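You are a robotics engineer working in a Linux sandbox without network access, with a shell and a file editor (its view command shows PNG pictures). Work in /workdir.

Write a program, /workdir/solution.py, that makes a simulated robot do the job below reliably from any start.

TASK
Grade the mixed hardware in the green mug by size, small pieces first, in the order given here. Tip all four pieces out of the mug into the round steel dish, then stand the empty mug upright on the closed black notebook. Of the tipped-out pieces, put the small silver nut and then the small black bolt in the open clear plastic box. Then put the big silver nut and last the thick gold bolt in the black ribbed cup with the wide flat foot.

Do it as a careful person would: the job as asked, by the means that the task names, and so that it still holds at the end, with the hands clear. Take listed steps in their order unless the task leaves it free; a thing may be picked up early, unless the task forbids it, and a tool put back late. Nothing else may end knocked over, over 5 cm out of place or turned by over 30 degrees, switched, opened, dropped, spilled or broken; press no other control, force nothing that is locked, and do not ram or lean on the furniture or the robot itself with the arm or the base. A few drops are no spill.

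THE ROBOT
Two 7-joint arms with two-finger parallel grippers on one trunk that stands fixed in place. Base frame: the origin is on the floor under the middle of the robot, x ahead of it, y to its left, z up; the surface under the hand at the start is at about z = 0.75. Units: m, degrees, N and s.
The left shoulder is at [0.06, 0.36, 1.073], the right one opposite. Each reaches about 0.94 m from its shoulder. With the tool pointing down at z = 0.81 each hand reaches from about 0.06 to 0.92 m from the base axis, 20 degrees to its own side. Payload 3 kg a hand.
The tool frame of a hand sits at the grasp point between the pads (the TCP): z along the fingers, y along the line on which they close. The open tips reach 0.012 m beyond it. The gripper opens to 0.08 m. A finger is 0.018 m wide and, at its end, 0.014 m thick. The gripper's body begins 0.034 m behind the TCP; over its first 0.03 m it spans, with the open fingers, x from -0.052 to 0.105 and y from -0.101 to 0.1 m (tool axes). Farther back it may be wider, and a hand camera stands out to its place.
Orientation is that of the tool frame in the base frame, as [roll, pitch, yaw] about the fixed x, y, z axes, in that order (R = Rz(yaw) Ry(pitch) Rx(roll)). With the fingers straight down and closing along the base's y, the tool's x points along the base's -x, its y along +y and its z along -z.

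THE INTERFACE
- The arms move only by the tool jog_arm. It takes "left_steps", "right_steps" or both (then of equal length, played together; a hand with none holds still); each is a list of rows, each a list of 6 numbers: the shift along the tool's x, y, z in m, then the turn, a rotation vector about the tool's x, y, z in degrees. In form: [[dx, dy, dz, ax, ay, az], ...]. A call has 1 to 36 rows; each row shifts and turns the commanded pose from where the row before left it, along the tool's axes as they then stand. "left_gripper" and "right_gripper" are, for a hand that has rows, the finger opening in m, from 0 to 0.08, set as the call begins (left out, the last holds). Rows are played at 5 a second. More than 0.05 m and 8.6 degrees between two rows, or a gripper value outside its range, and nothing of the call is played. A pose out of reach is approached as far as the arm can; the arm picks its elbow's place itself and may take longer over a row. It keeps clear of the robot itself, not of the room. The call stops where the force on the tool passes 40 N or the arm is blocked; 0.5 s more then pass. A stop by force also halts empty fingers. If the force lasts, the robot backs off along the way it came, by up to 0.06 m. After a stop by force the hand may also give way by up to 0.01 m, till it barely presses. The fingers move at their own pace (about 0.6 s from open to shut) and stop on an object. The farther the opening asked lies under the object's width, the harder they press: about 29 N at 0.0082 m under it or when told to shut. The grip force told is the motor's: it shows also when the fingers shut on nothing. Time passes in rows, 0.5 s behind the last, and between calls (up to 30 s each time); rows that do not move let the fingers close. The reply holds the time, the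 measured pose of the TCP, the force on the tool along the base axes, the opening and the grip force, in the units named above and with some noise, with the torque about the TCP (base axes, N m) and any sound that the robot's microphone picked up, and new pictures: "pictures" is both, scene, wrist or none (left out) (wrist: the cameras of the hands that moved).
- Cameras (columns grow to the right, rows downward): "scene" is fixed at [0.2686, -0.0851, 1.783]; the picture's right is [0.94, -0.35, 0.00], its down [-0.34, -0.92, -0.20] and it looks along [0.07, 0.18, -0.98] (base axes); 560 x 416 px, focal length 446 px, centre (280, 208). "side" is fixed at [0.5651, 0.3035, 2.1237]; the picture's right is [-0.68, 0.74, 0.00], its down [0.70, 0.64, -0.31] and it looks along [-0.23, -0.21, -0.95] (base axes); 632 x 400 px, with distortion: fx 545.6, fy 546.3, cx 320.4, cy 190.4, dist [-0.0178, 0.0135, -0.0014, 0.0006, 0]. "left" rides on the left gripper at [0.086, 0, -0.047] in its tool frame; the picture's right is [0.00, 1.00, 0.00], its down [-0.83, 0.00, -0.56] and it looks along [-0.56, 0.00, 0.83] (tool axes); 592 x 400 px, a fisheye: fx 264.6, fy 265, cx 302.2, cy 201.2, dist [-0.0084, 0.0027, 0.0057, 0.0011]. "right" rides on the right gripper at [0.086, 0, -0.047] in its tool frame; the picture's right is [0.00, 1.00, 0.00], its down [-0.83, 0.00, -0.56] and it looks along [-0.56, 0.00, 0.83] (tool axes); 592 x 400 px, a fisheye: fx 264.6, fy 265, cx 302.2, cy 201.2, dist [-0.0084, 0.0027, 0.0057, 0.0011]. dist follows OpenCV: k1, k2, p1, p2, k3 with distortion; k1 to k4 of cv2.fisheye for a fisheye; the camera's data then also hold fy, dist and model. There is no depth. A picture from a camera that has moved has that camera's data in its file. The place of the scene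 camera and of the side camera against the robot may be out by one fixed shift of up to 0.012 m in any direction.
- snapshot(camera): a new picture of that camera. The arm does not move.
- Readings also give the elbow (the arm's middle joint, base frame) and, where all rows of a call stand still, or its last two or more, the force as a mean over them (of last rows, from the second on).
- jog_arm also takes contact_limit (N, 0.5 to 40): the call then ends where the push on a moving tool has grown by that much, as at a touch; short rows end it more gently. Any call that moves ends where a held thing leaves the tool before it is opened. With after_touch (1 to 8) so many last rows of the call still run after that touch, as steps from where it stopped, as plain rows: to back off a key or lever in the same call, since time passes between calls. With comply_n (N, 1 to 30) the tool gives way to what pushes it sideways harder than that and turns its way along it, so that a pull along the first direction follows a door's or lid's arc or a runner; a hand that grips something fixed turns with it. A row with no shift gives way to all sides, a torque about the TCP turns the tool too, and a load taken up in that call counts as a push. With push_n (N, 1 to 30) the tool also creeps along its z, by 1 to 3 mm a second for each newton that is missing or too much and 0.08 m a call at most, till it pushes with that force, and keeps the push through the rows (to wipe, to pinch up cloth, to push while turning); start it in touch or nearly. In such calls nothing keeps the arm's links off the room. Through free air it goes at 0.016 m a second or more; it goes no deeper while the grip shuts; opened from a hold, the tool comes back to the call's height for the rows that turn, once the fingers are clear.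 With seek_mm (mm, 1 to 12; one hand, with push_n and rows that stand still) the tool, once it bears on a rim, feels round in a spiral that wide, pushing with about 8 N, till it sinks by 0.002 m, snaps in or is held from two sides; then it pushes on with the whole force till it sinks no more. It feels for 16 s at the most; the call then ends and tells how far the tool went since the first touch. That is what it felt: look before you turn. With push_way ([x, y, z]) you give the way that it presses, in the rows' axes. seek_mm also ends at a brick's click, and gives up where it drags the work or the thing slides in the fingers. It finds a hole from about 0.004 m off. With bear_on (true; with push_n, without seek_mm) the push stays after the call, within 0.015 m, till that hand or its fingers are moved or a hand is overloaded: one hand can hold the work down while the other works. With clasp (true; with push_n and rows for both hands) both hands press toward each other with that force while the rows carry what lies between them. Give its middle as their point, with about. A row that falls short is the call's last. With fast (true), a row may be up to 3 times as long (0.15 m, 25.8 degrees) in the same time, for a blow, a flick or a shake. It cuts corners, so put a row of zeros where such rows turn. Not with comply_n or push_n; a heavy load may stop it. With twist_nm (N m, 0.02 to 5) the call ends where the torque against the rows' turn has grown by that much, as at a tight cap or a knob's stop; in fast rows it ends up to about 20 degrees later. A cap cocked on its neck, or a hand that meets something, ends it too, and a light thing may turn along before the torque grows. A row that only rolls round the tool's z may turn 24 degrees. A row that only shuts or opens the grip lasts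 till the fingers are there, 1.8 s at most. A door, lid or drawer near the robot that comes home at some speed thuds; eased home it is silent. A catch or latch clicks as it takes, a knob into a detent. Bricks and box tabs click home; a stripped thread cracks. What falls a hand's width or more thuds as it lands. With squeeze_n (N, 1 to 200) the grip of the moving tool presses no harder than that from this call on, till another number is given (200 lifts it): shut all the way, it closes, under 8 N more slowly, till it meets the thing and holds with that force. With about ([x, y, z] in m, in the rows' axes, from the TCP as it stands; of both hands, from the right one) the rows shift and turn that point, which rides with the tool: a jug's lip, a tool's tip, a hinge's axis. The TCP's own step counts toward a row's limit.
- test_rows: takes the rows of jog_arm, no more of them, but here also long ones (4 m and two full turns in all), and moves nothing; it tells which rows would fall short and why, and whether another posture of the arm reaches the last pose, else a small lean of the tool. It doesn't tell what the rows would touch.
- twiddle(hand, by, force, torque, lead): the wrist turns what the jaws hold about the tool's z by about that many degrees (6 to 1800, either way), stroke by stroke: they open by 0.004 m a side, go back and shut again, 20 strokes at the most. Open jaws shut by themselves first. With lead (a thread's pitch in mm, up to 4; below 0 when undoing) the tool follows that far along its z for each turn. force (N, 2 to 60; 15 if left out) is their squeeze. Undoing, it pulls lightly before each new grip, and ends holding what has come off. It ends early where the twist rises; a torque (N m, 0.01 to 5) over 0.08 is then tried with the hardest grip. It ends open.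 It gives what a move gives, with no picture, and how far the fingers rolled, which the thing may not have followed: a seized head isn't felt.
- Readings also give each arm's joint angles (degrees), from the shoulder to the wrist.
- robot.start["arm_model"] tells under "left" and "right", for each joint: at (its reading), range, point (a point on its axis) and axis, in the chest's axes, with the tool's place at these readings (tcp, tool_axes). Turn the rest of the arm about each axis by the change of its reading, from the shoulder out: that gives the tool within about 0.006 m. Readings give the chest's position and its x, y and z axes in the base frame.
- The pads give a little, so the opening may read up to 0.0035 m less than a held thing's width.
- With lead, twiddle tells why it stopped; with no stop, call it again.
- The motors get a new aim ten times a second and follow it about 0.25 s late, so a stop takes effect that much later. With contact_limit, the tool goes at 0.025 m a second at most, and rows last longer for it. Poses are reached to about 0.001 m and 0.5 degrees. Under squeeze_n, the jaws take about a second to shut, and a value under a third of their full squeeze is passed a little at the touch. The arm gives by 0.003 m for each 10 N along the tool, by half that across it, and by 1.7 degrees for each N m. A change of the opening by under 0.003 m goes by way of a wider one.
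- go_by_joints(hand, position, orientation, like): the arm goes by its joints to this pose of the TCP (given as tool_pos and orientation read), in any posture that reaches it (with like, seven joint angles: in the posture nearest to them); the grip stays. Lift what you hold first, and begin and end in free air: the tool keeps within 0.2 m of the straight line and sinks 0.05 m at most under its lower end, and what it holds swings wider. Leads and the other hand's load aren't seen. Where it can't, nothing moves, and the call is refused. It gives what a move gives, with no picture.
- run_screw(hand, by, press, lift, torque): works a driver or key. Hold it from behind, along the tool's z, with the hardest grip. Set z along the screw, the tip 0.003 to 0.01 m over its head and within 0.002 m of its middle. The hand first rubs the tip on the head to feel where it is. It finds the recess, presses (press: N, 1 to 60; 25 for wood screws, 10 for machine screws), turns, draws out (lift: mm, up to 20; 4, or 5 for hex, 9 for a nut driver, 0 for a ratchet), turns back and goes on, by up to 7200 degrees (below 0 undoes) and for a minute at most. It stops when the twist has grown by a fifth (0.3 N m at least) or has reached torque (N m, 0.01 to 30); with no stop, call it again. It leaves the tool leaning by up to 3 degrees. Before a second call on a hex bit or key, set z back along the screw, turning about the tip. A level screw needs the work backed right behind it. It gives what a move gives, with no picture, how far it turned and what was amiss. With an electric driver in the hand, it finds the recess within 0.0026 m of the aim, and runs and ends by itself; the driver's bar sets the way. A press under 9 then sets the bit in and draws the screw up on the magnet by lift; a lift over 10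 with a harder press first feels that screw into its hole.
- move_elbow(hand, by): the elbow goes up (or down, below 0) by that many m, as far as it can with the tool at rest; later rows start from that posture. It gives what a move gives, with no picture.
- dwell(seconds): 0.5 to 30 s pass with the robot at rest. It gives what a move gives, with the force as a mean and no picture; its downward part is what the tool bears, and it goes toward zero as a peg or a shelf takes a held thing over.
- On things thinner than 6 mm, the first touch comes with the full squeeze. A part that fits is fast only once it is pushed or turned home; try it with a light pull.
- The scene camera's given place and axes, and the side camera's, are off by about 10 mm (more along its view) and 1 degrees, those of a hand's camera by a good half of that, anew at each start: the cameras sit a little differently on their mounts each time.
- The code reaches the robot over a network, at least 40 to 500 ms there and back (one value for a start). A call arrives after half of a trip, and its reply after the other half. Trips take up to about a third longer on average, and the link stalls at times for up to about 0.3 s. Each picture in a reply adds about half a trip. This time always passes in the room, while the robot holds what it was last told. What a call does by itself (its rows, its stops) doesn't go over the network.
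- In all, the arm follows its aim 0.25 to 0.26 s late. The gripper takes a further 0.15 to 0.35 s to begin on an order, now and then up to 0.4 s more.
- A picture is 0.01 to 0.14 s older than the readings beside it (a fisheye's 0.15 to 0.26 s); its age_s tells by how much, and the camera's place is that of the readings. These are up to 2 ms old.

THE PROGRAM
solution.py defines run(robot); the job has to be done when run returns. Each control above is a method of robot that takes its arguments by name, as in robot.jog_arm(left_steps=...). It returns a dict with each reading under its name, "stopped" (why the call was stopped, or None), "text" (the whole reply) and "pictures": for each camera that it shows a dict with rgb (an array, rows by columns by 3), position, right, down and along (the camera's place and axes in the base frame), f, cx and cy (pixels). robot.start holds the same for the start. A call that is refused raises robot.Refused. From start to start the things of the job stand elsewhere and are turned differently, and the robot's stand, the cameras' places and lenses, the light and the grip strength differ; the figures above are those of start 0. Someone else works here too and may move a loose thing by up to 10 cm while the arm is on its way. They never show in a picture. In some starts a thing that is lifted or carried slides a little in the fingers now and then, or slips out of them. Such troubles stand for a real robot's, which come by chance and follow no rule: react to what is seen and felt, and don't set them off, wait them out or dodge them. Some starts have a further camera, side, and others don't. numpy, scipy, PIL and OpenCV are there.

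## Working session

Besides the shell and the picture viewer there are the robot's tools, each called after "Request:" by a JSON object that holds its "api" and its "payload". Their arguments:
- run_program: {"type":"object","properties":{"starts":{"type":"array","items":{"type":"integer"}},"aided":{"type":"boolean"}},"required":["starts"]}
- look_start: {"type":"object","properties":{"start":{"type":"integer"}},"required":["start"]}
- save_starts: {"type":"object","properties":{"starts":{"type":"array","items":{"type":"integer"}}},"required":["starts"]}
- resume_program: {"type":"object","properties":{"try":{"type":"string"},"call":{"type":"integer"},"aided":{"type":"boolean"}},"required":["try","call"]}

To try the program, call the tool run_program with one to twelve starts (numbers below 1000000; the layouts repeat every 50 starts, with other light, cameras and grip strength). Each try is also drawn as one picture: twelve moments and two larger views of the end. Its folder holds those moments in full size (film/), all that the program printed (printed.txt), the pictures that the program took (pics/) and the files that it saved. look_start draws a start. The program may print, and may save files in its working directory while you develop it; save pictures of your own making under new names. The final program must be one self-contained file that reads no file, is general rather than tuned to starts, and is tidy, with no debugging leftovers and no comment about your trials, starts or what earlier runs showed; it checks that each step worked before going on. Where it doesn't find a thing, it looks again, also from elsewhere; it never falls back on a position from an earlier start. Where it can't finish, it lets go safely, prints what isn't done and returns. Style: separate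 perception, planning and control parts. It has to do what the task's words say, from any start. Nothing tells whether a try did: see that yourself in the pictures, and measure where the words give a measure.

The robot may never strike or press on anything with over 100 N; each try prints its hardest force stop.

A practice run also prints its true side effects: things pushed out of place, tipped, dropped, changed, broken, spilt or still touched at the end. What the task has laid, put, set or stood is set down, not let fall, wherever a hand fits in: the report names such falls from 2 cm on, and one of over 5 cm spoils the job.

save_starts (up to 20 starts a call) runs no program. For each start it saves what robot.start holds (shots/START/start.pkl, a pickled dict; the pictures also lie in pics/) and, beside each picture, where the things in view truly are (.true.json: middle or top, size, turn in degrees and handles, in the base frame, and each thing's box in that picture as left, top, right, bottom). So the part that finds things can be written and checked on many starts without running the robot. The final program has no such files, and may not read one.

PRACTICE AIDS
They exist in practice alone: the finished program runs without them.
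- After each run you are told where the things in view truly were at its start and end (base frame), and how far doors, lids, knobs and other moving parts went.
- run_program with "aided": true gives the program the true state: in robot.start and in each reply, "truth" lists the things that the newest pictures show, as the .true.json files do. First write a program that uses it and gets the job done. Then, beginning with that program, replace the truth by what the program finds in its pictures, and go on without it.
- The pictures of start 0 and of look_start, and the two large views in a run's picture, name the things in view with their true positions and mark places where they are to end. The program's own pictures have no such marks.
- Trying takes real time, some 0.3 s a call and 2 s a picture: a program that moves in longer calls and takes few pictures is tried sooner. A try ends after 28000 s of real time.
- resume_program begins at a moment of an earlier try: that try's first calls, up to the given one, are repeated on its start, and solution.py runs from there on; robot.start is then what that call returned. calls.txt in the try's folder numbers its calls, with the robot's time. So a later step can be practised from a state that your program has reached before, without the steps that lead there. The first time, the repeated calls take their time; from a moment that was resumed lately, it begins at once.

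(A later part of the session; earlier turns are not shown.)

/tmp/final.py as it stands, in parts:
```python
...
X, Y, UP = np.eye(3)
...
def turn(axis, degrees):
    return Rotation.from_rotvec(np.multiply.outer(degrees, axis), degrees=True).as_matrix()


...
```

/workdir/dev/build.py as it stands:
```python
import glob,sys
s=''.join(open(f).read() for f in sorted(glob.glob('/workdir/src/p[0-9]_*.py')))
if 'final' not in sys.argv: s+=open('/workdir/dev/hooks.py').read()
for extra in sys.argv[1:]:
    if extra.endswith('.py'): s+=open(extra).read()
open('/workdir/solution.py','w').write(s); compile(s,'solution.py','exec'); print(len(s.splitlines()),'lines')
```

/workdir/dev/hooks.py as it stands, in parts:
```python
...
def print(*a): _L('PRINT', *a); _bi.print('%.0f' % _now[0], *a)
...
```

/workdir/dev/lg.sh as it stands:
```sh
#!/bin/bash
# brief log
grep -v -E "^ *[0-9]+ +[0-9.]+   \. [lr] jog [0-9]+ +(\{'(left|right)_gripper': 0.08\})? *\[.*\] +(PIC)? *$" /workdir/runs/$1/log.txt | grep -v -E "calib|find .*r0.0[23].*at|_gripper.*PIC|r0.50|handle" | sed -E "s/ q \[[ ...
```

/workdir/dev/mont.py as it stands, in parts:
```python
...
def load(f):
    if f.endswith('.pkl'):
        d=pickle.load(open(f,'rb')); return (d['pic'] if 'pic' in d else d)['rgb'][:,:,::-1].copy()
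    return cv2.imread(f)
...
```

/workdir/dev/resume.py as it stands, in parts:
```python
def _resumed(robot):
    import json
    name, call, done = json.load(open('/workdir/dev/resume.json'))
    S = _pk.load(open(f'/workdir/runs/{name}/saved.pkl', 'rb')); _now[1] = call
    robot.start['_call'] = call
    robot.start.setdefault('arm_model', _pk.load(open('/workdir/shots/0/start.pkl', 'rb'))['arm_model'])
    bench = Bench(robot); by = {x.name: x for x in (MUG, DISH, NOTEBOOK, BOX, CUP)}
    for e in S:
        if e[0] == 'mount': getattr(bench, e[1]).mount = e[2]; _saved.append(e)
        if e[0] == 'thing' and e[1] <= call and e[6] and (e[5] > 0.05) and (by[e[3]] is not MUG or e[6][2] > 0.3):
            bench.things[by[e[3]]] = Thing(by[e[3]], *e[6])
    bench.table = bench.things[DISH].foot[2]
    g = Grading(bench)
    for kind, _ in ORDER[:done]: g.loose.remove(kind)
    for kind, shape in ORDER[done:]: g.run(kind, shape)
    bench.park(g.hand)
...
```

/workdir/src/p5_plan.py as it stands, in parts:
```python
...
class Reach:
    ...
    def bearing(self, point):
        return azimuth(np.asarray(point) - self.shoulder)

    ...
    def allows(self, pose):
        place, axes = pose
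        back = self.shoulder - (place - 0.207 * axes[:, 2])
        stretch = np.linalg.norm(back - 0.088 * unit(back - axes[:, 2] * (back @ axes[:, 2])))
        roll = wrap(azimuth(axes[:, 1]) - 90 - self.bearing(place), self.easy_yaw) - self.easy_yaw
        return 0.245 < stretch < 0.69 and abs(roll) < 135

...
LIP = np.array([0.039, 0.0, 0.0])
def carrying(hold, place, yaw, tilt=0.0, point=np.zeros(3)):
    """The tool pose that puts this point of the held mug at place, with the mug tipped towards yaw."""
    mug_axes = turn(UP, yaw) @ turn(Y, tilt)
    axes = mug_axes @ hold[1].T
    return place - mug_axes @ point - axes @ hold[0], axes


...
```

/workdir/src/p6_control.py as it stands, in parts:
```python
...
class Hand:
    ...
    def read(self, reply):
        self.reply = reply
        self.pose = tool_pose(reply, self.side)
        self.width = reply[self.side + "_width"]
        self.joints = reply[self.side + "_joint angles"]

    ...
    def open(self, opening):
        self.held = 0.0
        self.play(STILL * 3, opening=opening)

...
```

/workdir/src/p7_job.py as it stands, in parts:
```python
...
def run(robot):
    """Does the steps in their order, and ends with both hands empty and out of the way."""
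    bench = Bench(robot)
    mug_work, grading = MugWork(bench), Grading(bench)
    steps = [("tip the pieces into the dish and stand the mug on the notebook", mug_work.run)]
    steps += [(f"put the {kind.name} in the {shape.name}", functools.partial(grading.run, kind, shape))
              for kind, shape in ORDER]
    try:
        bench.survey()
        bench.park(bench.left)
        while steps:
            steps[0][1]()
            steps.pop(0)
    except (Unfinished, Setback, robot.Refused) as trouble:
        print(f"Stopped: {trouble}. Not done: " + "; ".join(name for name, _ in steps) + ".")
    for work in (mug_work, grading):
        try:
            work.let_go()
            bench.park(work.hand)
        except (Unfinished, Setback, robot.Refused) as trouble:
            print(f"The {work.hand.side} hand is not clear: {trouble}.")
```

Request:
{"api": "resume_program", "payload": {"try": "026_start217", "call": 75, "aided": true}}

```text
start 217: the program ran to its end; ended at 746 s after 124 calls; force stops 0; side effects: none; picture: runs/027_start217/film.png
truly, at the start (base frame, m): mug middle [0.35, -0.248, 0.797], turned -90.0 degrees; steel parts dish middle [0.363, -0.022, 0.771], turned -2.0 degrees; notebook middle [0.627, -0.17, 0.756], turned -175.0 degrees; six-millimetre nut middle [0.348, -0.248, 0.759], turned -90.0 degrees; spares box middle [0.313, 0.222, 0.78], turned -46.0 degrees; short five-millimetre bolt middle [0.331, -0.239, 0.76], turned -85.0 degrees; ten-millimetre nut middle [0.346, -0.212, 0.761], turned -90.0 degrees; ribbed end cap middle [0.534, 0.077, 0.762], turned 96.0 degrees; short eight-millimetre bolt middle [0.371, -0.234, 0.762], turned -90.0 degrees; yellow bolt middle [0.515, -0.29, 0.768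], turned -78.0 degrees; yellow nut middle [0.515, -0.29, 0.764], turned -78.0 degrees; big silver bolt middle [0.55, -0.35, 0.771], turned -78.0 degrees; big silver nut middle [0.55, -0.35, 0.765], turned -78.0 degrees; small black pot middle [0.84, 0.073, 0.767], turned -90.0 degrees; green circuit board middle [0.63, -0.45, 0.76], turned -82.0 degrees; vented controller lid middle [0.559, 0.278, 0.784], turned -61.0 degrees
truly, at the end (base frame, m): mug middle [0.611, -0.183, 0.81], turned -135.0 degrees; steel parts dish middle [0.357, -0.022, 0.771], turned -3.0 degrees; notebook middle [0.627, -0.17, 0.756], turned -175.0 degrees; spares box middle [0.313, 0.222, 0.78], turned -46.0 degrees; short five-millimetre bolt middle [0.334, 0.198, 0.764], turned 131.0 degrees; ten-millimetre nut middle [0.536, 0.077, 0.758], turned 89.0 degrees; ribbed end cap middle [0.534, 0.077, 0.762], turned 96.0 degrees; short eight-millimetre bolt middle [0.536, 0.078, 0.766], turned 149.0 degrees; soldering iron middle [0.644, -0.565, 0.793], turned -90.0 degrees; big silver bolt middle [0.55, -0.35, 0.771], turned -78.0 degrees; big silver nut middle [0.55, -0.35, 0.765], turned -78.0 degrees; yellow bolt middle [0.515, -0.29, 0.768], turned -78.0 degrees; yellow nut middle [0.515, -0.29, 0.764], turned -78.0 degrees; green circuit board middle [0.63, -0.45, 0.76], turned -82.0 degrees; soldering iron cord middle [0.581, -0.651, 0.757]; vented controller lid middle [0.559, 0.278, 0.784], turned -61.0 degrees
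truly, parts that move: controller power button slides from 0 (shut) to 2 (open) mm: -0 at the start, -0 to -0 on the way, -0 at the end
349 the small black bolt is not in the clear box: the fingers have missed the big silver nut; trying again
515 the small black bolt is not in the clear box: the fingers have missed the small black bolt; trying again
```

```bash
cd /workdir && dev/lg.sh 027_start217 125 | grep -v -E "piece gold|c: 3.0.*w[0-9.]+ *$|g: 0.0[0-9]" | head -52
```

```text
80 piece black bolt UNSEEN true [-55.6 -17.4 3.1]
80 piece big nut 0.57 tilt 31 at [-52.3 -9.5 8.4] err [1.3 -0.1 0.3]
80 grasp big nut cost 6.0 width 16.9 open 28.6 at [318.9 -28. 777.2] lean 0 0.3s
84 . l 3 g: 0.0 [319. -27.5 777.6] w0.3 
86 PRINT the black bolt is not in the clear box: the fingers have missed the big nut; trying again
91 piece black bolt UNSEEN true [-55.6 -17.4 3.1]
91 piece big nut 0.51 tilt 27 at [-53.4 -5.8 7.9] err [0.2 -0.4 0.8]
91 grasp gold bolt firm cost 0.1 width 8.7 open 18.2 at [354.7 17.1 777.2] lean 0 0.3s
95 . l 3 g: 0.0 [354.3 16.9 777.4] w6.5 
96 release steel dish at [-0.3 -25.1 13.3] tips 1.3 lean 0 0.2s
105 piece black bolt UNSEEN true [-55.6 -16.6 3.1]
105 piece big nut 0.54 tilt 25 at [-53.3 -5. 7.7] err [0.3 -0.4 0.6]
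105 grasp big nut cost 5.9 width 18.6 open 27.6 at [314.7 -26.4 777.2] lean 0 0.4s
105 DRAG big nut (array([304.9, -30.4, 790.4]), array([34.1, 11.5, 0. ]))
107 . l 10 c: 2.0 [305.5 -30.8 789.8] w0.0 STOP10
108 . l 16 push_n: 3 [339.1 -19.3 784.3] w0.0 
114 piece black bolt 1.06 tilt 94 at [-49.5 -15.7 3.8] err [1.1 0.7 0.7]
114 piece big nut 0.55 tilt 3 at [-31.6 2.4 4.5] err [1. -0.2 0.4]
114 grasp black bolt None 0.2s
114 grasp black bolt None 0.2s
114 grasp big nut firm cost 1.4 width 18.9 open 27.2 at [327.4 -16.4 777.2] lean 0 0.4s
118 . l 3 g: 0.0 [327.4 -16.2 777.5] w18.2 
119 release steel dish at [10.5 26.9 13.3] tips 1.3 lean 0 0.8s
128 piece black bolt 0.97 tilt 91 at [-49.5 -15.6 4.4] err [1.1 0.8 1.3]
128 piece big nut 0.56 tilt 3 at [15.6 23.5 4.5] err [1.2 -0.1 0.4]
128 grasp black bolt cost 10.2 width 11.5 open 25.7 at [320.5 -38. 777.2] lean 0 0.2s
128 grasp black bolt cost 10.2 width 11.5 open 25.7 at [320.5 -38. 777.2] lean 0 0.2s
132 . l 3 g: 0.0 [320.5 -37.5 777.5] w2.5 
134 PRINT the black bolt is not in the clear box: the fingers have missed the small black bolt; trying again
139 piece black bolt 0.99 tilt 95 at [-50.2 -5.2 3.7] err [1.4 0.4 0.6]
139 piece big nut 0.58 tilt 5 at [15.5 24. 4.8] err [1.1 -0.4 0.7]
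139 grasp black bolt cost 10.6 width 11.1 open 25.5 at [319. -32.2 777.2] lean 0 0.1s
139 grasp black bolt cost 10.6 width 11.1 open 25.5 at [319. -32.2 777.2] lean 0 0.1s
139 DRAG black bolt (array([309.9, -39.5, 784.4]), array([18.1, 31.1, 0. ]))
140 . l 36 g: 0.0 [311.1 -38. 830.5] w0.1 
142 . l 11 c: 2.0 [311. -41.4 784.5] w0.1 STOP11
143 . l 15 push_n: 3 [329.2 -9.5 784.2] w0.1 
149 piece black bolt 1.17 tilt 92 at [-35.7 21.4 4.3] err [0.9 -0. 1.2]
149 piece big nut 0.58 tilt 4 at [15.8 24.4 4.7] err [1.4 -0. 0.6]
149 grasp black bolt firm cost 2.5 width 10.9 open 20.4 at [324.5 -9.9 777.2] lean 0 0.1s
153 . l 3 g: 0.0 [324.4 -10. 776.3] w8.1 
155 find clear box 1 r0.12 z750 0.47 at [314.4 220.8] err [1.4 -1.2]
155 release clear box at [23.1 -25.7 30.6] tips 18.6 lean 2 1.7s
162 piece clear box | black bolt 1.22 tilt 63 at [22.6 -23.5 10.4] err [2.2 0.1 -0.2]
167 piece big nut 0.59 tilt 2 at [16.2 23.4 4.3] err [0.8 -0.2 0.2]
167 grasp big nut firm cost -0.0 width 16.9 open 26.9 at [373.8 1.8 777.2] lean 0 0.4s
171 . l 3 g: 0.0 [373.4 2. 777.7] w16.9 
173 find black cup 1 r0.12 z750 1.00 at [535.2 77.2] err [1.2 0.2]
173 release black cup at [-0. -0. 34.5] tips 22.5 lean 0 6.6s
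180 piece black cup | big nut 0.70 tilt 14 at [1.9 -0.1 6.1] err [1.1 0.1 1.5]
185 grasp gold bolt firm cost 0.2 width 8.8 open 19.0 at [358.3 -46.6 777.2] lean 0 0.2s
189 . l 3 g: 0.0 [358.2 -46.1 777.5] w6.9 
```

```bash
cd /workdir && cat > dev/hard.py <<'E'


# practice only: pour without the swirl so that the pieces heap up
def plan_pour(reach, hold, dish):
    rnd = np.random.default_rng(int(abs(dish.foot[0]) * 1e5))
    a0, s0 = rnd.uniform(-0.035, -0.005), rnd.uniform(-0.025, 0.025)
    for yaw in reach.bearing(dish.foot) + np.array([90, 105, 75, 120, 60, 135]):
        def lip(rise, tilt, ahead=a0, aside=s0):
            return carrying(hold, dish.rim + turn(UP, yaw) @ [ahead, -aside, rise], yaw, tilt, LIP)
        swirl = [lip(0.011 + i * 2e-4, 92 + 1.5 * i) for i in range(14)]
        paths = ([lip(0.105, 45), lip(0.055, 70), swirl[0]], swirl[1:], [lip(0.022, 120), lip(0.03, 126)], [lip(0.05, 85), lip(0.11, 45)])
        if all(reach.allows(pose) for path in paths for pose in path):
            return paths
E
python3 dev/build.py dev/hard.py
```

```text
1753 lines
```

Request:
{"api": "run_program", "payload": {"starts": [220,221,222,224,225,227,228,229], "aided": true}}

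```text
start 220: the program ran to its end; ended at 486 s after 120 calls; force stops 0; side effects: none; picture: runs/028_start220/film.png
truly, at the start (base frame, m): mug middle [0.35, -0.198, 0.797], turned -90.0 degrees; steel parts dish middle [0.414, 0.065, 0.771], turned 87.0 degrees; notebook middle [0.56, -0.11, 0.756], turned -90.0 degrees; spares box middle [0.37, 0.388, 0.78], turned -140.0 degrees; short five-millimetre bolt middle [0.331, -0.189, 0.76], turned -85.0 degrees; ten-millimetre nut middle [0.346, -0.162, 0.761], turned -90.0 degrees; ribbed end cap middle [0.644, 0.093, 0.762], turned -73.0 degrees; short eight-millimetre bolt middle [0.371, -0.184, 0.762], turned -90.0 degrees; big silver bolt middle [0.55, -0.3, 0.771], turned -78.0 degrees; big silver nut middle [0.55, -0.3, 0.765], turned -78.0 degrees; vented controller lid middle [0.559, 0.328, 0.784], turned -61.0 degrees; yellow bolt middle [0.515, -0.24, 0.768], turned -78.0 degrees; yellow nut middle [0.515, -0.24, 0.764], turned -78.0 degrees; black controller box middle [0.566, 0.331, 0.766], turned -69.0 degrees; green circuit board middle [0.63, -0.4, 0.76], turned -82.0 degrees; soldering iron middle [0.644, -0.515, 0.793], turned -90.0 degrees
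truly, at the end (base frame, m): mug middle [0.553, -0.126, 0.81], turned -131.0 degrees; steel parts dish middle [0.414, 0.065, 0.771], turned 87.0 degrees; notebook middle [0.56, -0.11, 0.756], turned -90.0 degrees; spares box middle [0.37, 0.388, 0.78], turned -140.0 degrees; short five-millimetre bolt middle [0.351, 0.354, 0.757], turned 83.0 degrees; ten-millimetre nut middle [0.644, 0.092, 0.758], turned -172.0 degrees; ribbed end cap middle [0.644, 0.093, 0.762], turned -73.0 degrees; short eight-millimetre bolt middle [0.637, 0.096, 0.766], turned -23.0 degrees; soldering iron middle [0.644, -0.515, 0.793], turned -90.0 degrees; vented controller lid middle [0.559, 0.328, 0.784], turned -61.0 degrees; soldering iron cord middle [0.581, -0.601, 0.757]; black controller box middle [0.566, 0.331, 0.766], turned -69.0 degrees; big silver bolt middle [0.55, -0.3, 0.771], turned -78.0 degrees; big silver nut middle [0.55, -0.3, 0.765], turned -78.0 degrees; green circuit board middle [0.63, -0.4, 0.76], turned -82.0 degrees; soldering iron rest middle [0.65, -0.515, 0.778], turned -90.0 degrees
truly, parts that move: controller power button slides from 0 (shut) to 2 (open) mm: -0 at the start, -0 to -0 on the way, -0 at the end

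start 221: the program ran to its end; ended at 537 s after 151 calls; force stops 0; side effects: none; picture: runs/028_start221/film.png
truly, at the start (base frame, m): mug middle [0.35, -0.248, 0.797], turned -90.0 degrees; steel parts dish middle [0.417, 0.106, 0.771], turned 100.0 degrees; notebook middle [0.584, -0.142, 0.756], turned 92.0 degrees; spares box middle [0.337, 0.364, 0.78], turned 83.0 degrees; short five-millimetre bolt middle [0.331, -0.239, 0.76], turned -85.0 degrees; ten-millimetre nut middle [0.346, -0.212, 0.761], turned -90.0 degrees; ribbed end cap middle [0.738, 0.123, 0.762], turned 151.0 degrees; short eight-millimetre bolt middle [0.371, -0.234, 0.762], turned -90.0 degrees; vented controller lid middle [0.559, 0.278, 0.784], turned -61.0 degrees; big silver bolt middle [0.55, -0.35, 0.771], turned -78.0 degrees; big silver nut middle [0.55, -0.35, 0.765], turned -78.0 degrees; black controller box middle [0.566, 0.281, 0.766], turned -69.0 degrees; yellow bolt middle [0.515, -0.29, 0.768], turned -78.0 degrees; yellow nut middle [0.515, -0.29, 0.764], turned -78.0 degrees; green circuit board middle [0.63, -0.45, 0.76], turned -82.0 degrees; soldering iron middle [0.644, -0.565, 0.793], turned -90.0 degrees
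truly, at the end (base frame, m): mug middle [0.575, -0.155, 0.81], turned -131.0 degrees; steel parts dish middle [0.415, 0.11, 0.771], turned 100.0 degrees; notebook middle [0.584, -0.142, 0.756], turned 92.0 degrees; spares box middle [0.337, 0.364, 0.78], turned 83.0 degrees; ten-millimetre nut middle [0.741, 0.124, 0.758], turned 101.0 degrees; ribbed end cap middle [0.738, 0.123, 0.762], turned 151.0 degrees; short eight-millimetre bolt middle [0.74, 0.123, 0.766], turned -64.0 degrees; soldering iron middle [0.644, -0.565, 0.793], turned -90.0 degrees; big silver bolt middle [0.55, -0.35, 0.771], turned -78.0 degrees; big silver nut middle [0.55, -0.35, 0.765], turned -78.0 degrees; yellow bolt middle [0.515, -0.29, 0.768], turned -78.0 degrees; yellow nut middle [0.515, -0.29, 0.764], turned -78.0 degrees; green circuit board middle [0.63, -0.45, 0.76], turned -82.0 degrees; soldering iron cord middle [0.581, -0.651, 0.757]; vented controller lid middle [0.559, 0.278, 0.784], turned -61.0 degrees; long six-millimetre bolt middle [0.645, 0.463, 0.754], turned 110.0 degrees
truly, parts that move: touch pad slides from 0 (shut) to 1 (open) mm: -0 at the start, -0 to -0 on the way, -0 at the end; controller power button slides from 0 (shut) to 2 (open) mm: -0 at the start, -0 to -0 on the way, -0 at the end
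317 the small black bolt is not in the clear box: the fingers have missed the thick gold bolt; trying again

start 222: the program ran to its end; ended at 361 s after 99 calls; force stops 0; side effects: none; picture: runs/028_start222/film.png
truly, at the start (base frame, m): mug middle [0.35, -0.248, 0.797], turned -90.0 degrees; steel parts dish middle [0.341, -0.041, 0.771], turned 99.0 degrees; notebook middle [0.579, -0.14, 0.756], turned -172.0 degrees; spares box middle [0.383, 0.292, 0.78], turned 88.0 degrees; short five-millimetre bolt middle [0.331, -0.239, 0.76], turned -85.0 degrees; ten-millimetre nut middle [0.346, -0.212, 0.761], turned -90.0 degrees; ribbed end cap middle [0.553, 0.146, 0.762], turned 162.0 degrees; short eight-millimetre bolt middle [0.371, -0.234, 0.762], turned -90.0 degrees; big silver bolt middle [0.55, -0.35, 0.771], turned -78.0 degrees; yellow bolt middle [0.515, -0.29, 0.768], turned -78.0 degrees; big silver nut middle [0.55, -0.35, 0.765], turned -78.0 degrees; yellow nut middle [0.515, -0.29, 0.764], turned -78.0 degrees; vented controller lid middle [0.559, 0.278, 0.784], turned -61.0 degrees; black controller box middle [0.566, 0.281, 0.766], turned -69.0 degrees; green circuit board middle [0.63, -0.45, 0.76], turned -82.0 degrees; soldering iron middle [0.644, -0.565, 0.793], turned -90.0 degrees
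truly, at the end (base frame, m): mug middle [0.563, -0.15, 0.81], turned -135.0 degrees; steel parts dish middle [0.341, -0.041, 0.771], turned 99.0 degrees; notebook middle [0.579, -0.14, 0.756], turned -172.0 degrees; six-millimetre nut middle [0.38, 0.291, 0.756], turned -72.0 degrees; spares box middle [0.383, 0.292, 0.78], turned 88.0 degrees; short five-millimetre bolt middle [0.381, 0.264, 0.757], turned -46.0 degrees; ten-millimetre nut middle [0.551, 0.148, 0.758], turned -25.0 degrees; ribbed end cap middle [0.553, 0.146, 0.762], turned 162.0 degrees; short eight-millimetre bolt middle [0.559, 0.142, 0.766], turned 140.0 degrees; soldering iron middle [0.644, -0.565, 0.793], turned -90.0 degrees; big silver bolt middle [0.55, -0.35, 0.771], turned -78.0 degrees; big silver nut middle [0.55, -0.35, 0.765], turned -78.0 degrees; yellow bolt middle [0.515, -0.29, 0.768], turned -78.0 degrees; yellow nut middle [0.515, -0.29, 0.764], turned -78.0 degrees; soldering iron cord middle [0.581, -0.651, 0.757]; green circuit board middle [0.63, -0.45, 0.76], turned -82.0 degrees
truly, parts that move: touch pad slides from 0 (shut) to 1 (open) mm: -0 at the start, -0 to -0 on the way, -0 at the end; controller power button slides from 0 (shut) to 2 (open) mm: -0 at the start, -0 to -0 on the way, -0 at the end

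start 224: the program ran to its end; ended at 508 s after 142 calls; force stops 0; side effects: none; picture: runs/028_start224/film.png
truly, at the start (base frame, m): mug middle [0.35, -0.248, 0.797], turned -90.0 degrees; steel parts dish middle [0.321, -0.039, 0.771], turned -45.0 degrees; notebook middle [0.559, -0.111, 0.756], turned -91.0 degrees; spares box middle [0.285, 0.262, 0.78], turned -145.0 degrees; short five-millimetre bolt middle [0.331, -0.239, 0.76], turned -85.0 degrees; ten-millimetre nut middle [0.346, -0.212, 0.761], turned -90.0 degrees; ribbed end cap middle [0.729, 0.152, 0.762], turned -179.0 degrees; short eight-millimetre bolt middle [0.371, -0.234, 0.762], turned -90.0 degrees; vented controller lid middle [0.559, 0.278, 0.784], turned -61.0 degrees; yellow bolt middle [0.515, -0.29, 0.768], turned -78.0 degrees; yellow nut middle [0.515, -0.29, 0.764], turned -78.0 degrees; big silver bolt middle [0.55, -0.35, 0.771], turned -78.0 degrees; big silver nut middle [0.55, -0.35, 0.765], turned -78.0 degrees; black controller box middle [0.566, 0.281, 0.766], turned -69.0 degrees
truly, at the end (base frame, m): mug middle [0.55, -0.119, 0.81], turned -132.0 degrees; steel parts dish middle [0.321, -0.039, 0.771], turned -45.0 degrees; notebook middle [0.559, -0.111, 0.756], turned -91.0 degrees; spares box middle [0.285, 0.262, 0.78], turned -145.0 degrees; short five-millimetre bolt middle [0.247, 0.253, 0.757], turned -26.0 degrees; ten-millimetre nut middle [0.725, 0.151, 0.762], turned -29.0 degrees; ribbed end cap middle [0.729, 0.153, 0.762], turned -180.0 degrees; short eight-millimetre bolt middle [0.731, 0.165, 0.759], turned 163.0 degrees; soldering iron middle [0.644, -0.565, 0.793], turned -90.0 degrees; big silver bolt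 middle [0.55, -0.35, 0.771], turned -78.0 degrees; big silver nut middle [0.55, -0.35, 0.765], turned -78.0 degrees; yellow bolt middle [0.515, -0.29, 0.768], turned -78.0 degrees; yellow nut middle [0.515, -0.29, 0.764], turned -78.0 degrees; green circuit board middle [0.63, -0.45, 0.76], turned -82.0 degrees; soldering iron cord middle [0.581, -0.651, 0.757]; vented controller lid middle [0.559, 0.278, 0.784], turned -61.0 degrees
truly, parts that move: controller power button slides from 0 (shut) to 2 (open) mm: -0 at the start, -0 to -0 on the way, -0 at the end
323 the small black bolt is not in the clear box: the arm was stopped; trying again

start 225: the program ran to its end; ended at 466 s after 123 calls; force stops 0; side effects: none; picture: runs/028_start225/film.png
truly, at the start (base frame, m): mug middle [0.4, -0.298, 0.797], turned -90.0 degrees; steel parts dish middle [0.367, -0.144, 0.771], turned 87.0 degrees; notebook middle [0.59, -0.163, 0.756], turned 178.0 degrees; spares box middle [0.449, 0.408, 0.78], turned -177.0 degrees; short five-millimetre bolt middle [0.381, -0.289, 0.76], turned -85.0 degrees; ten-millimetre nut middle [0.396, -0.262, 0.761], turned -90.0 degrees; ribbed end cap middle [0.645, 0.042, 0.762], turned -10.0 degrees; short eight-millimetre bolt middle [0.421, -0.284, 0.762], turned -90.0 degrees; vented controller lid middle [0.609, 0.228, 0.784], turned -61.0 degrees; black controller box middle [0.616, 0.231, 0.766], turned -69.0 degrees; yellow bolt middle [0.565, -0.34, 0.768], turned -78.0 degrees; yellow nut middle [0.565, -0.34, 0.764], turned -78.0 degrees; small black pot middle [0.889, 0.023, 0.767], turned -90.0 degrees; big silver bolt middle [0.6, -0.4, 0.771], turned -78.0 degrees; big silver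 nut middle [0.6, -0.4, 0.765], turned -78.0 degrees; long six-millimetre bolt middle [0.918, 0.141, 0.754], turned 143.0 degrees
truly, at the end (base frame, m): mug middle [0.578, -0.177, 0.81], turned -137.0 degrees; steel parts dish middle [0.367, -0.144, 0.771], turned 87.0 degrees; notebook middle [0.59, -0.163, 0.756], turned 178.0 degrees; spares box middle [0.449, 0.408, 0.78], turned -177.0 degrees; short five-millimetre bolt middle [0.487, 0.413, 0.757], turned 48.0 degrees; ten-millimetre nut middle [0.646, 0.043, 0.758], turned -86.0 degrees; ribbed end cap middle [0.645, 0.043, 0.762], turned -10.0 degrees; short eight-millimetre bolt middle [0.638, 0.043, 0.766], turned 2.0 degrees; big silver bolt middle [0.6, -0.4, 0.771], turned -78.0 degrees; big silver nut middle [0.6, -0.4, 0.765], turned -78.0 degrees; yellow bolt middle [0.565, -0.34, 0.768], turned -78.0 degrees; soldering iron middle [0.694, -0.615, 0.793], turned -90.0 degrees; green circuit board middle [0.68, -0.5, 0.76], turned -82.0 degrees
truly, parts that move: controller power button slides from 0 (shut) to 2 (open) mm: -0 at the start, -0 to -0 on the way, -0 at the end
148 the small silver nut is not in the clear box: the fingers have missed the small silver nut; trying again

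start 227: the program ran to its end; ended at 495 s after 140 calls; force stops 0; side effects: none; picture: runs/028_start227/film.png
truly, at the start (base frame, m): mug middle [0.35, -0.198, 0.797], turned -90.0 degrees; steel parts dish middle [0.324, -0.038, 0.771], turned -85.0 degrees; notebook middle [0.588, -0.06, 0.756], turned 12.0 degrees; spares box middle [0.36, 0.234, 0.78], turned -108.0 degrees; ten-millimetre nut middle [0.346, -0.162, 0.761], turned -90.0 degrees; ribbed end cap middle [0.727, 0.204, 0.762], turned 97.0 degrees; short eight-millimetre bolt middle [0.371, -0.184, 0.762], turned -90.0 degrees; big silver bolt middle [0.55, -0.3, 0.771], turned -78.0 degrees; big silver nut middle [0.55, -0.3, 0.765], turned -78.0 degrees; yellow bolt middle [0.515, -0.24, 0.768], turned -78.0 degrees; yellow nut middle [0.515, -0.24, 0.764], turned -78.0 degrees; green circuit board middle [0.63, -0.4, 0.76], turned -82.0 degrees; soldering iron middle [0.644, -0.515, 0.793], turned -90.0 degrees; small black pot middle [0.839, 0.123, 0.767], turned -90.0 degrees; soldering iron rest middle [0.65, -0.515, 0.778], turned -90.0 degrees; vented controller lid middle [0.559, 0.328, 0.784], turned -61.0 degrees
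truly, at the end (base frame, m): mug middle [0.578, -0.063, 0.81], turned -131.0 degrees; steel parts dish middle [0.323, -0.037, 0.771], turned -85.0 degrees; notebook middle [0.588, -0.06, 0.756], turned 12.0 degrees; six-millimetre nut middle [0.361, 0.235, 0.756], turned 160.0 degrees; spares box middle [0.36, 0.234, 0.78], turned -108.0 degrees; short five-millimetre bolt middle [0.37, 0.258, 0.757], turned -112.0 degrees; ten-millimetre nut middle [0.732, 0.202, 0.758], turned -73.0 degrees; ribbed end cap middle [0.727, 0.204, 0.762], turned 97.0 degrees; short eight-millimetre bolt middle [0.722, 0.203, 0.766], turned -11.0 degrees; soldering iron middle [0.644, -0.515, 0.793], turned -90.0 degrees; vented controller lid middle [0.559, 0.328, 0.784], turned -61.0 degrees; soldering iron cord middle [0.581, -0.601, 0.757]; black controller box middle [0.566, 0.331, 0.766], turned -69.0 degrees; big silver bolt middle [0.55, -0.3, 0.771], turned -78.0 degrees; big silver nut middle [0.55, -0.3, 0.765], turned -78.0 degrees; green circuit board middle [0.63, -0.4, 0.76], turned -82.0 degrees
truly, parts that move: touch pad slides from 0 (shut) to 1 (open) mm: -0 at the start, -0 to -0 on the way, -0 at the end; controller power button slides from 0 (shut) to 2 (open) mm: -0 at the start, -0 to -0 on the way, -0 at the end

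start 228: the program ran to its end; ended at 460 s after 131 calls; force stops 0; side effects: none; picture: runs/028_start228/film.png
truly, at the start (base frame, m): mug middle [0.4, -0.248, 0.797], turned -90.0 degrees; steel parts dish middle [0.383, -0.008, 0.771], turned 68.0 degrees; notebook middle [0.611, -0.12, 0.756], turned 90.0 degrees; spares box middle [0.432, 0.356, 0.78], turned 179.0 degrees; short five-millimetre bolt middle [0.381, -0.239, 0.76], turned -85.0 degrees; ten-millimetre nut middle [0.396, -0.212, 0.761], turned -90.0 degrees; ribbed end cap middle [0.544, 0.101, 0.762], turned -126.0 degrees; short eight-millimetre bolt middle [0.421, -0.234, 0.762], turned -90.0 degrees; yellow bolt middle [0.565, -0.29, 0.768], turned -78.0 degrees; yellow nut middle [0.565, -0.29, 0.764], turned -78.0 degrees; big silver bolt middle [0.6, -0.35, 0.771], turned -78.0 degrees; big silver nut middle [0.6, -0.35, 0.765], turned -78.0 degrees; vented controller lid middle [0.609, 0.278, 0.784], turned -61.0 degrees; black controller box middle [0.616, 0.281, 0.766], turned -69.0 degrees; green circuit board middle [0.68, -0.45, 0.76], turned -82.0 degrees; soldering iron middle [0.694, -0.565, 0.793], turned -90.0 degrees
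truly, at the end (base frame, m): mug middle [0.602, -0.131, 0.81], turned -132.0 degrees; steel parts dish middle [0.383, -0.008, 0.771], turned 68.0 degrees; notebook middle [0.611, -0.12, 0.756], turned 90.0 degrees; spares box middle [0.432, 0.356, 0.78], turned 179.0 degrees; ten-millimetre nut middle [0.556, 0.11, 0.762], turned -14.0 degrees; ribbed end cap middle [0.544, 0.104, 0.762], turned -127.0 degrees; short eight-millimetre bolt middle [0.536, 0.102, 0.759], turned 151.0 degrees; soldering iron middle [0.694, -0.565, 0.793], turned -90.0 degrees; big silver bolt middle [0.6, -0.35, 0.771], turned -78.0 degrees; big silver nut middle [0.6, -0.35, 0.765], turned -78.0 degrees; yellow bolt middle [0.565, -0.29, 0.768], turned -78.0 degrees; yellow nut middle [0.565, -0.29, 0.764], turned -78.0 degrees; vented controller lid middle [0.609, 0.278, 0.784], turned -61.0 degrees; soldering iron cord middle [0.631, -0.651, 0.757]; green circuit board middle [0.68, -0.45, 0.76], turned -82.0 degrees
truly, parts that move: controller power button slides from 0 (shut) to 2 (open) mm: -0 at the start, -0 to -0 on the way, -0 at the end
209 the small black bolt is not in the clear box: the fingers have missed the small black bolt; trying again
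343 the big silver nut is not in the black cup: the fingers have missed the big silver nut; trying again

start 229: the program ran to its end; ended at 493 s after 131 calls; force stops 0; side effects: none; picture: runs/028_start229/film.png
truly, at the start (base frame, m): mug middle [0.35, -0.198, 0.797], turned -90.0 degrees; steel parts dish middle [0.335, -0.002, 0.771], turned 120.0 degrees; notebook middle [0.581, -0.059, 0.756], turned -164.0 degrees; spares box middle [0.36, 0.331, 0.78], turned -95.0 degrees; short five-millimetre bolt middle [0.331, -0.189, 0.76], turned -85.0 degrees; ten-millimetre nut middle [0.346, -0.162, 0.761], turned -90.0 degrees; ribbed end cap middle [0.529, 0.166, 0.762], turned 129.0 degrees; short eight-millimetre bolt middle [0.371, -0.184, 0.762], turned -90.0 degrees; big silver bolt middle [0.55, -0.3, 0.771], turned -78.0 degrees; big silver nut middle [0.55, -0.3, 0.765], turned -78.0 degrees; yellow bolt middle [0.515, -0.24, 0.768], turned -78.0 degrees; yellow nut middle [0.515, -0.24, 0.764], turned -78.0 degrees; green circuit board middle [0.63, -0.4, 0.76], turned -82.0 degrees; soldering iron middle [0.644, -0.515, 0.793], turned -90.0 degrees; soldering iron rest middle [0.65, -0.515, 0.778], turned -90.0 degrees; small black pot middle [0.84, 0.123, 0.767], turned -90.0 degrees
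truly, at the end (base frame, m): mug middle [0.57, -0.072, 0.81], turned -127.0 degrees; steel parts dish middle [0.335, -0.002, 0.771], turned 120.0 degrees; notebook middle [0.581, -0.059, 0.756], turned -164.0 degrees; six-millimetre nut middle [0.361, 0.327, 0.756], turned 174.0 degrees; spares box middle [0.36, 0.331, 0.78], turned -95.0 degrees; ten-millimetre nut middle [0.528, 0.16, 0.758], turned -85.0 degrees; ribbed end cap middle [0.528, 0.162, 0.762], turned 128.0 degrees; short eight-millimetre bolt middle [0.529, 0.164, 0.766], turned -24.0 degrees; soldering iron middle [0.644, -0.515, 0.793], turned -90.0 degrees; vented controller lid middle [0.559, 0.328, 0.784], turned -61.0 degrees; soldering iron cord middle [0.581, -0.601, 0.757]; black controller box middle [0.566, 0.331, 0.766], turned -69.0 degrees; big silver bolt middle [0.55, -0.3, 0.771], turned -78.0 degrees; big silver nut middle [0.55, -0.3, 0.765], turned -78.0 degrees; green circuit board middle [0.63, -0.4, 0.76], turned -82.0 degrees; soldering iron rest middle [0.65, -0.515, 0.778], turned -90.0 degrees
truly, parts that move: controller power button slides from 0 (shut) to 2 (open) mm: -0 at the start, -0 to -0 on the way, -0 at the end
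287 the big silver nut is not in the black cup: the fingers have missed the big silver nut; trying again
```

```bash
cd /workdir && cat > dev/chk.py <<'E'
# verdict of aided runs from the last truth seen: chk.py 028
import pickle,glob,sys,numpy as np
for f in sorted(glob.glob(f'/workdir/runs/{sys.argv[1]}_start*/saved.pkl')):
    T={}
    for s in pickle.load(open(f,'rb')):
        if s[0]=='pic':
            for t in s[2].get('truth') or []: T[t['name']]=t
    c=lambda n:np.array(T[n]['centre']); ok=[]
    for n,v in (('six-millimetre nut','spares box'),('short five-millimetre bolt','spares box'),('ten-millimetre nut','ribbed end cap'),('short eight-millimetre bolt','ribbed end cap')):
        d=np.linalg.norm((c(n)-c(v))[:2]); ok.append(d<(0.07 if 'box' in v else 0.022) and c(n)[2]<0.774)
    L=open(f.replace('saved.pkl','log.txt')).read()
    print(f.split('/')[3],'OK' if all(ok) else ok,'drags',L.count('DRAG'),'shifts',L.count('release steel'),'retries',L.count('trying again'),'unwinds',L.count('go_'),'STOPPED' if 'Stopped:' in L or 'Traceback' in L else '')
E
OMP_NUM_THREADS=1 python3 dev/chk.py 028; grep -B9 "arm was stopped" runs/028_start224/log.txt | sed -E "s/ q \[[^]]*\]//; s/ +/ /g" | cut -c1-170
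```

```text
028_start220 OK drags 1 shifts 1 retries 0 unwinds 0 
028_start221 OK drags 3 shifts 1 retries 1 unwinds 1 
028_start222 OK drags 0 shifts 0 retries 0 unwinds 1 
028_start224 OK drags 1 shifts 2 retries 1 unwinds 0 
028_start225 OK drags 0 shifts 1 retries 1 unwinds 0 
028_start227 OK drags 0 shifts 3 retries 0 unwinds 0 
028_start228 OK drags 0 shifts 1 retries 2 unwinds 0 
028_start229 OK drags 1 shifts 1 retries 1 unwinds 0 
 84 310.8 . l jog 13 {'left_gripper': 0.08} [304.3 -17. 818.7] w79.7 f [-0.7 0.7 -0.4] PIC 
 84 310.8 find steel dish 5 r0.03 z750 0.71 at [320.4 -39.2] err [-0.6 -0.2]
 84 310.8 piece steel dish | small black bolt 1.13 tilt 92 at [ 3.5 35.9 3.7] err [-1.1 -0.3 0.4]
 84 310.8 piece steel dish | big silver nut 0.37 tilt 91 at [-12.3 -25.1 8.8] err [-0.9 -0.3 0.5]
 84 310.8 piece steel dish | thick gold bolt 0.94 tilt 92 at [22.5 -0.5 6.4] err [-1.1 0.3 1.1]
 84 310.8 grasp small black bolt firm cost 0.3 width 5.4 open 14.1 at [322.5 -3.7 777. ] lean 0 0.2s
 85 319.3 . l jog 16 {'left_gripper': 0.014105824639929961} [324.1 -5.3 809.3] w15.7 f [ 0.6 0.4 -0.1] PIC 
 86 321.4 . l jog 7 {'contact_limit': 3.0} [321.7 -2.8 789.4] w20.3 f [ 0.5 0.4 -0.2] stopped in row 7 (left hand): the force on the tool changed by as much
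 87 323.0 . l jog 1 [321.3 -2.7 809.8] w15.3 f [ 0.3 0.2 -0.3] 
 87 323.0 PRINT the small black bolt is not in the clear box: the arm was stopped; trying again
```

```bash
cd /workdir; ls; wc -l src/*.py; awk 'length>120' src/p*.py | head; cat dev/build.py
```

```text
dev
pics
runs
shots
solution.py
src
start0
   67 src/p0_base.py
   98 src/p1_view.py
   74 src/p2_mount.py
  227 src/p3_things.py
  249 src/p4_pieces.py
  336 src/p5_plan.py
  146 src/p6_control.py
  477 src/p7_job.py
 1674 total
import glob,sys
s=''.join(open(f).read() for f in sorted(glob.glob('/workdir/src/p[0-9]_*.py')))
if 'final' not in sys.argv: s+=open('/workdir/dev/hooks.py').read()
for extra in sys.argv[1:]:
    if extra.endswith('.py'): s+=open(extra).read()
open('/workdir/solution.py','w').write(s); compile(s,'solution.py','exec'); print(len(s.splitlines()),'lines')
```

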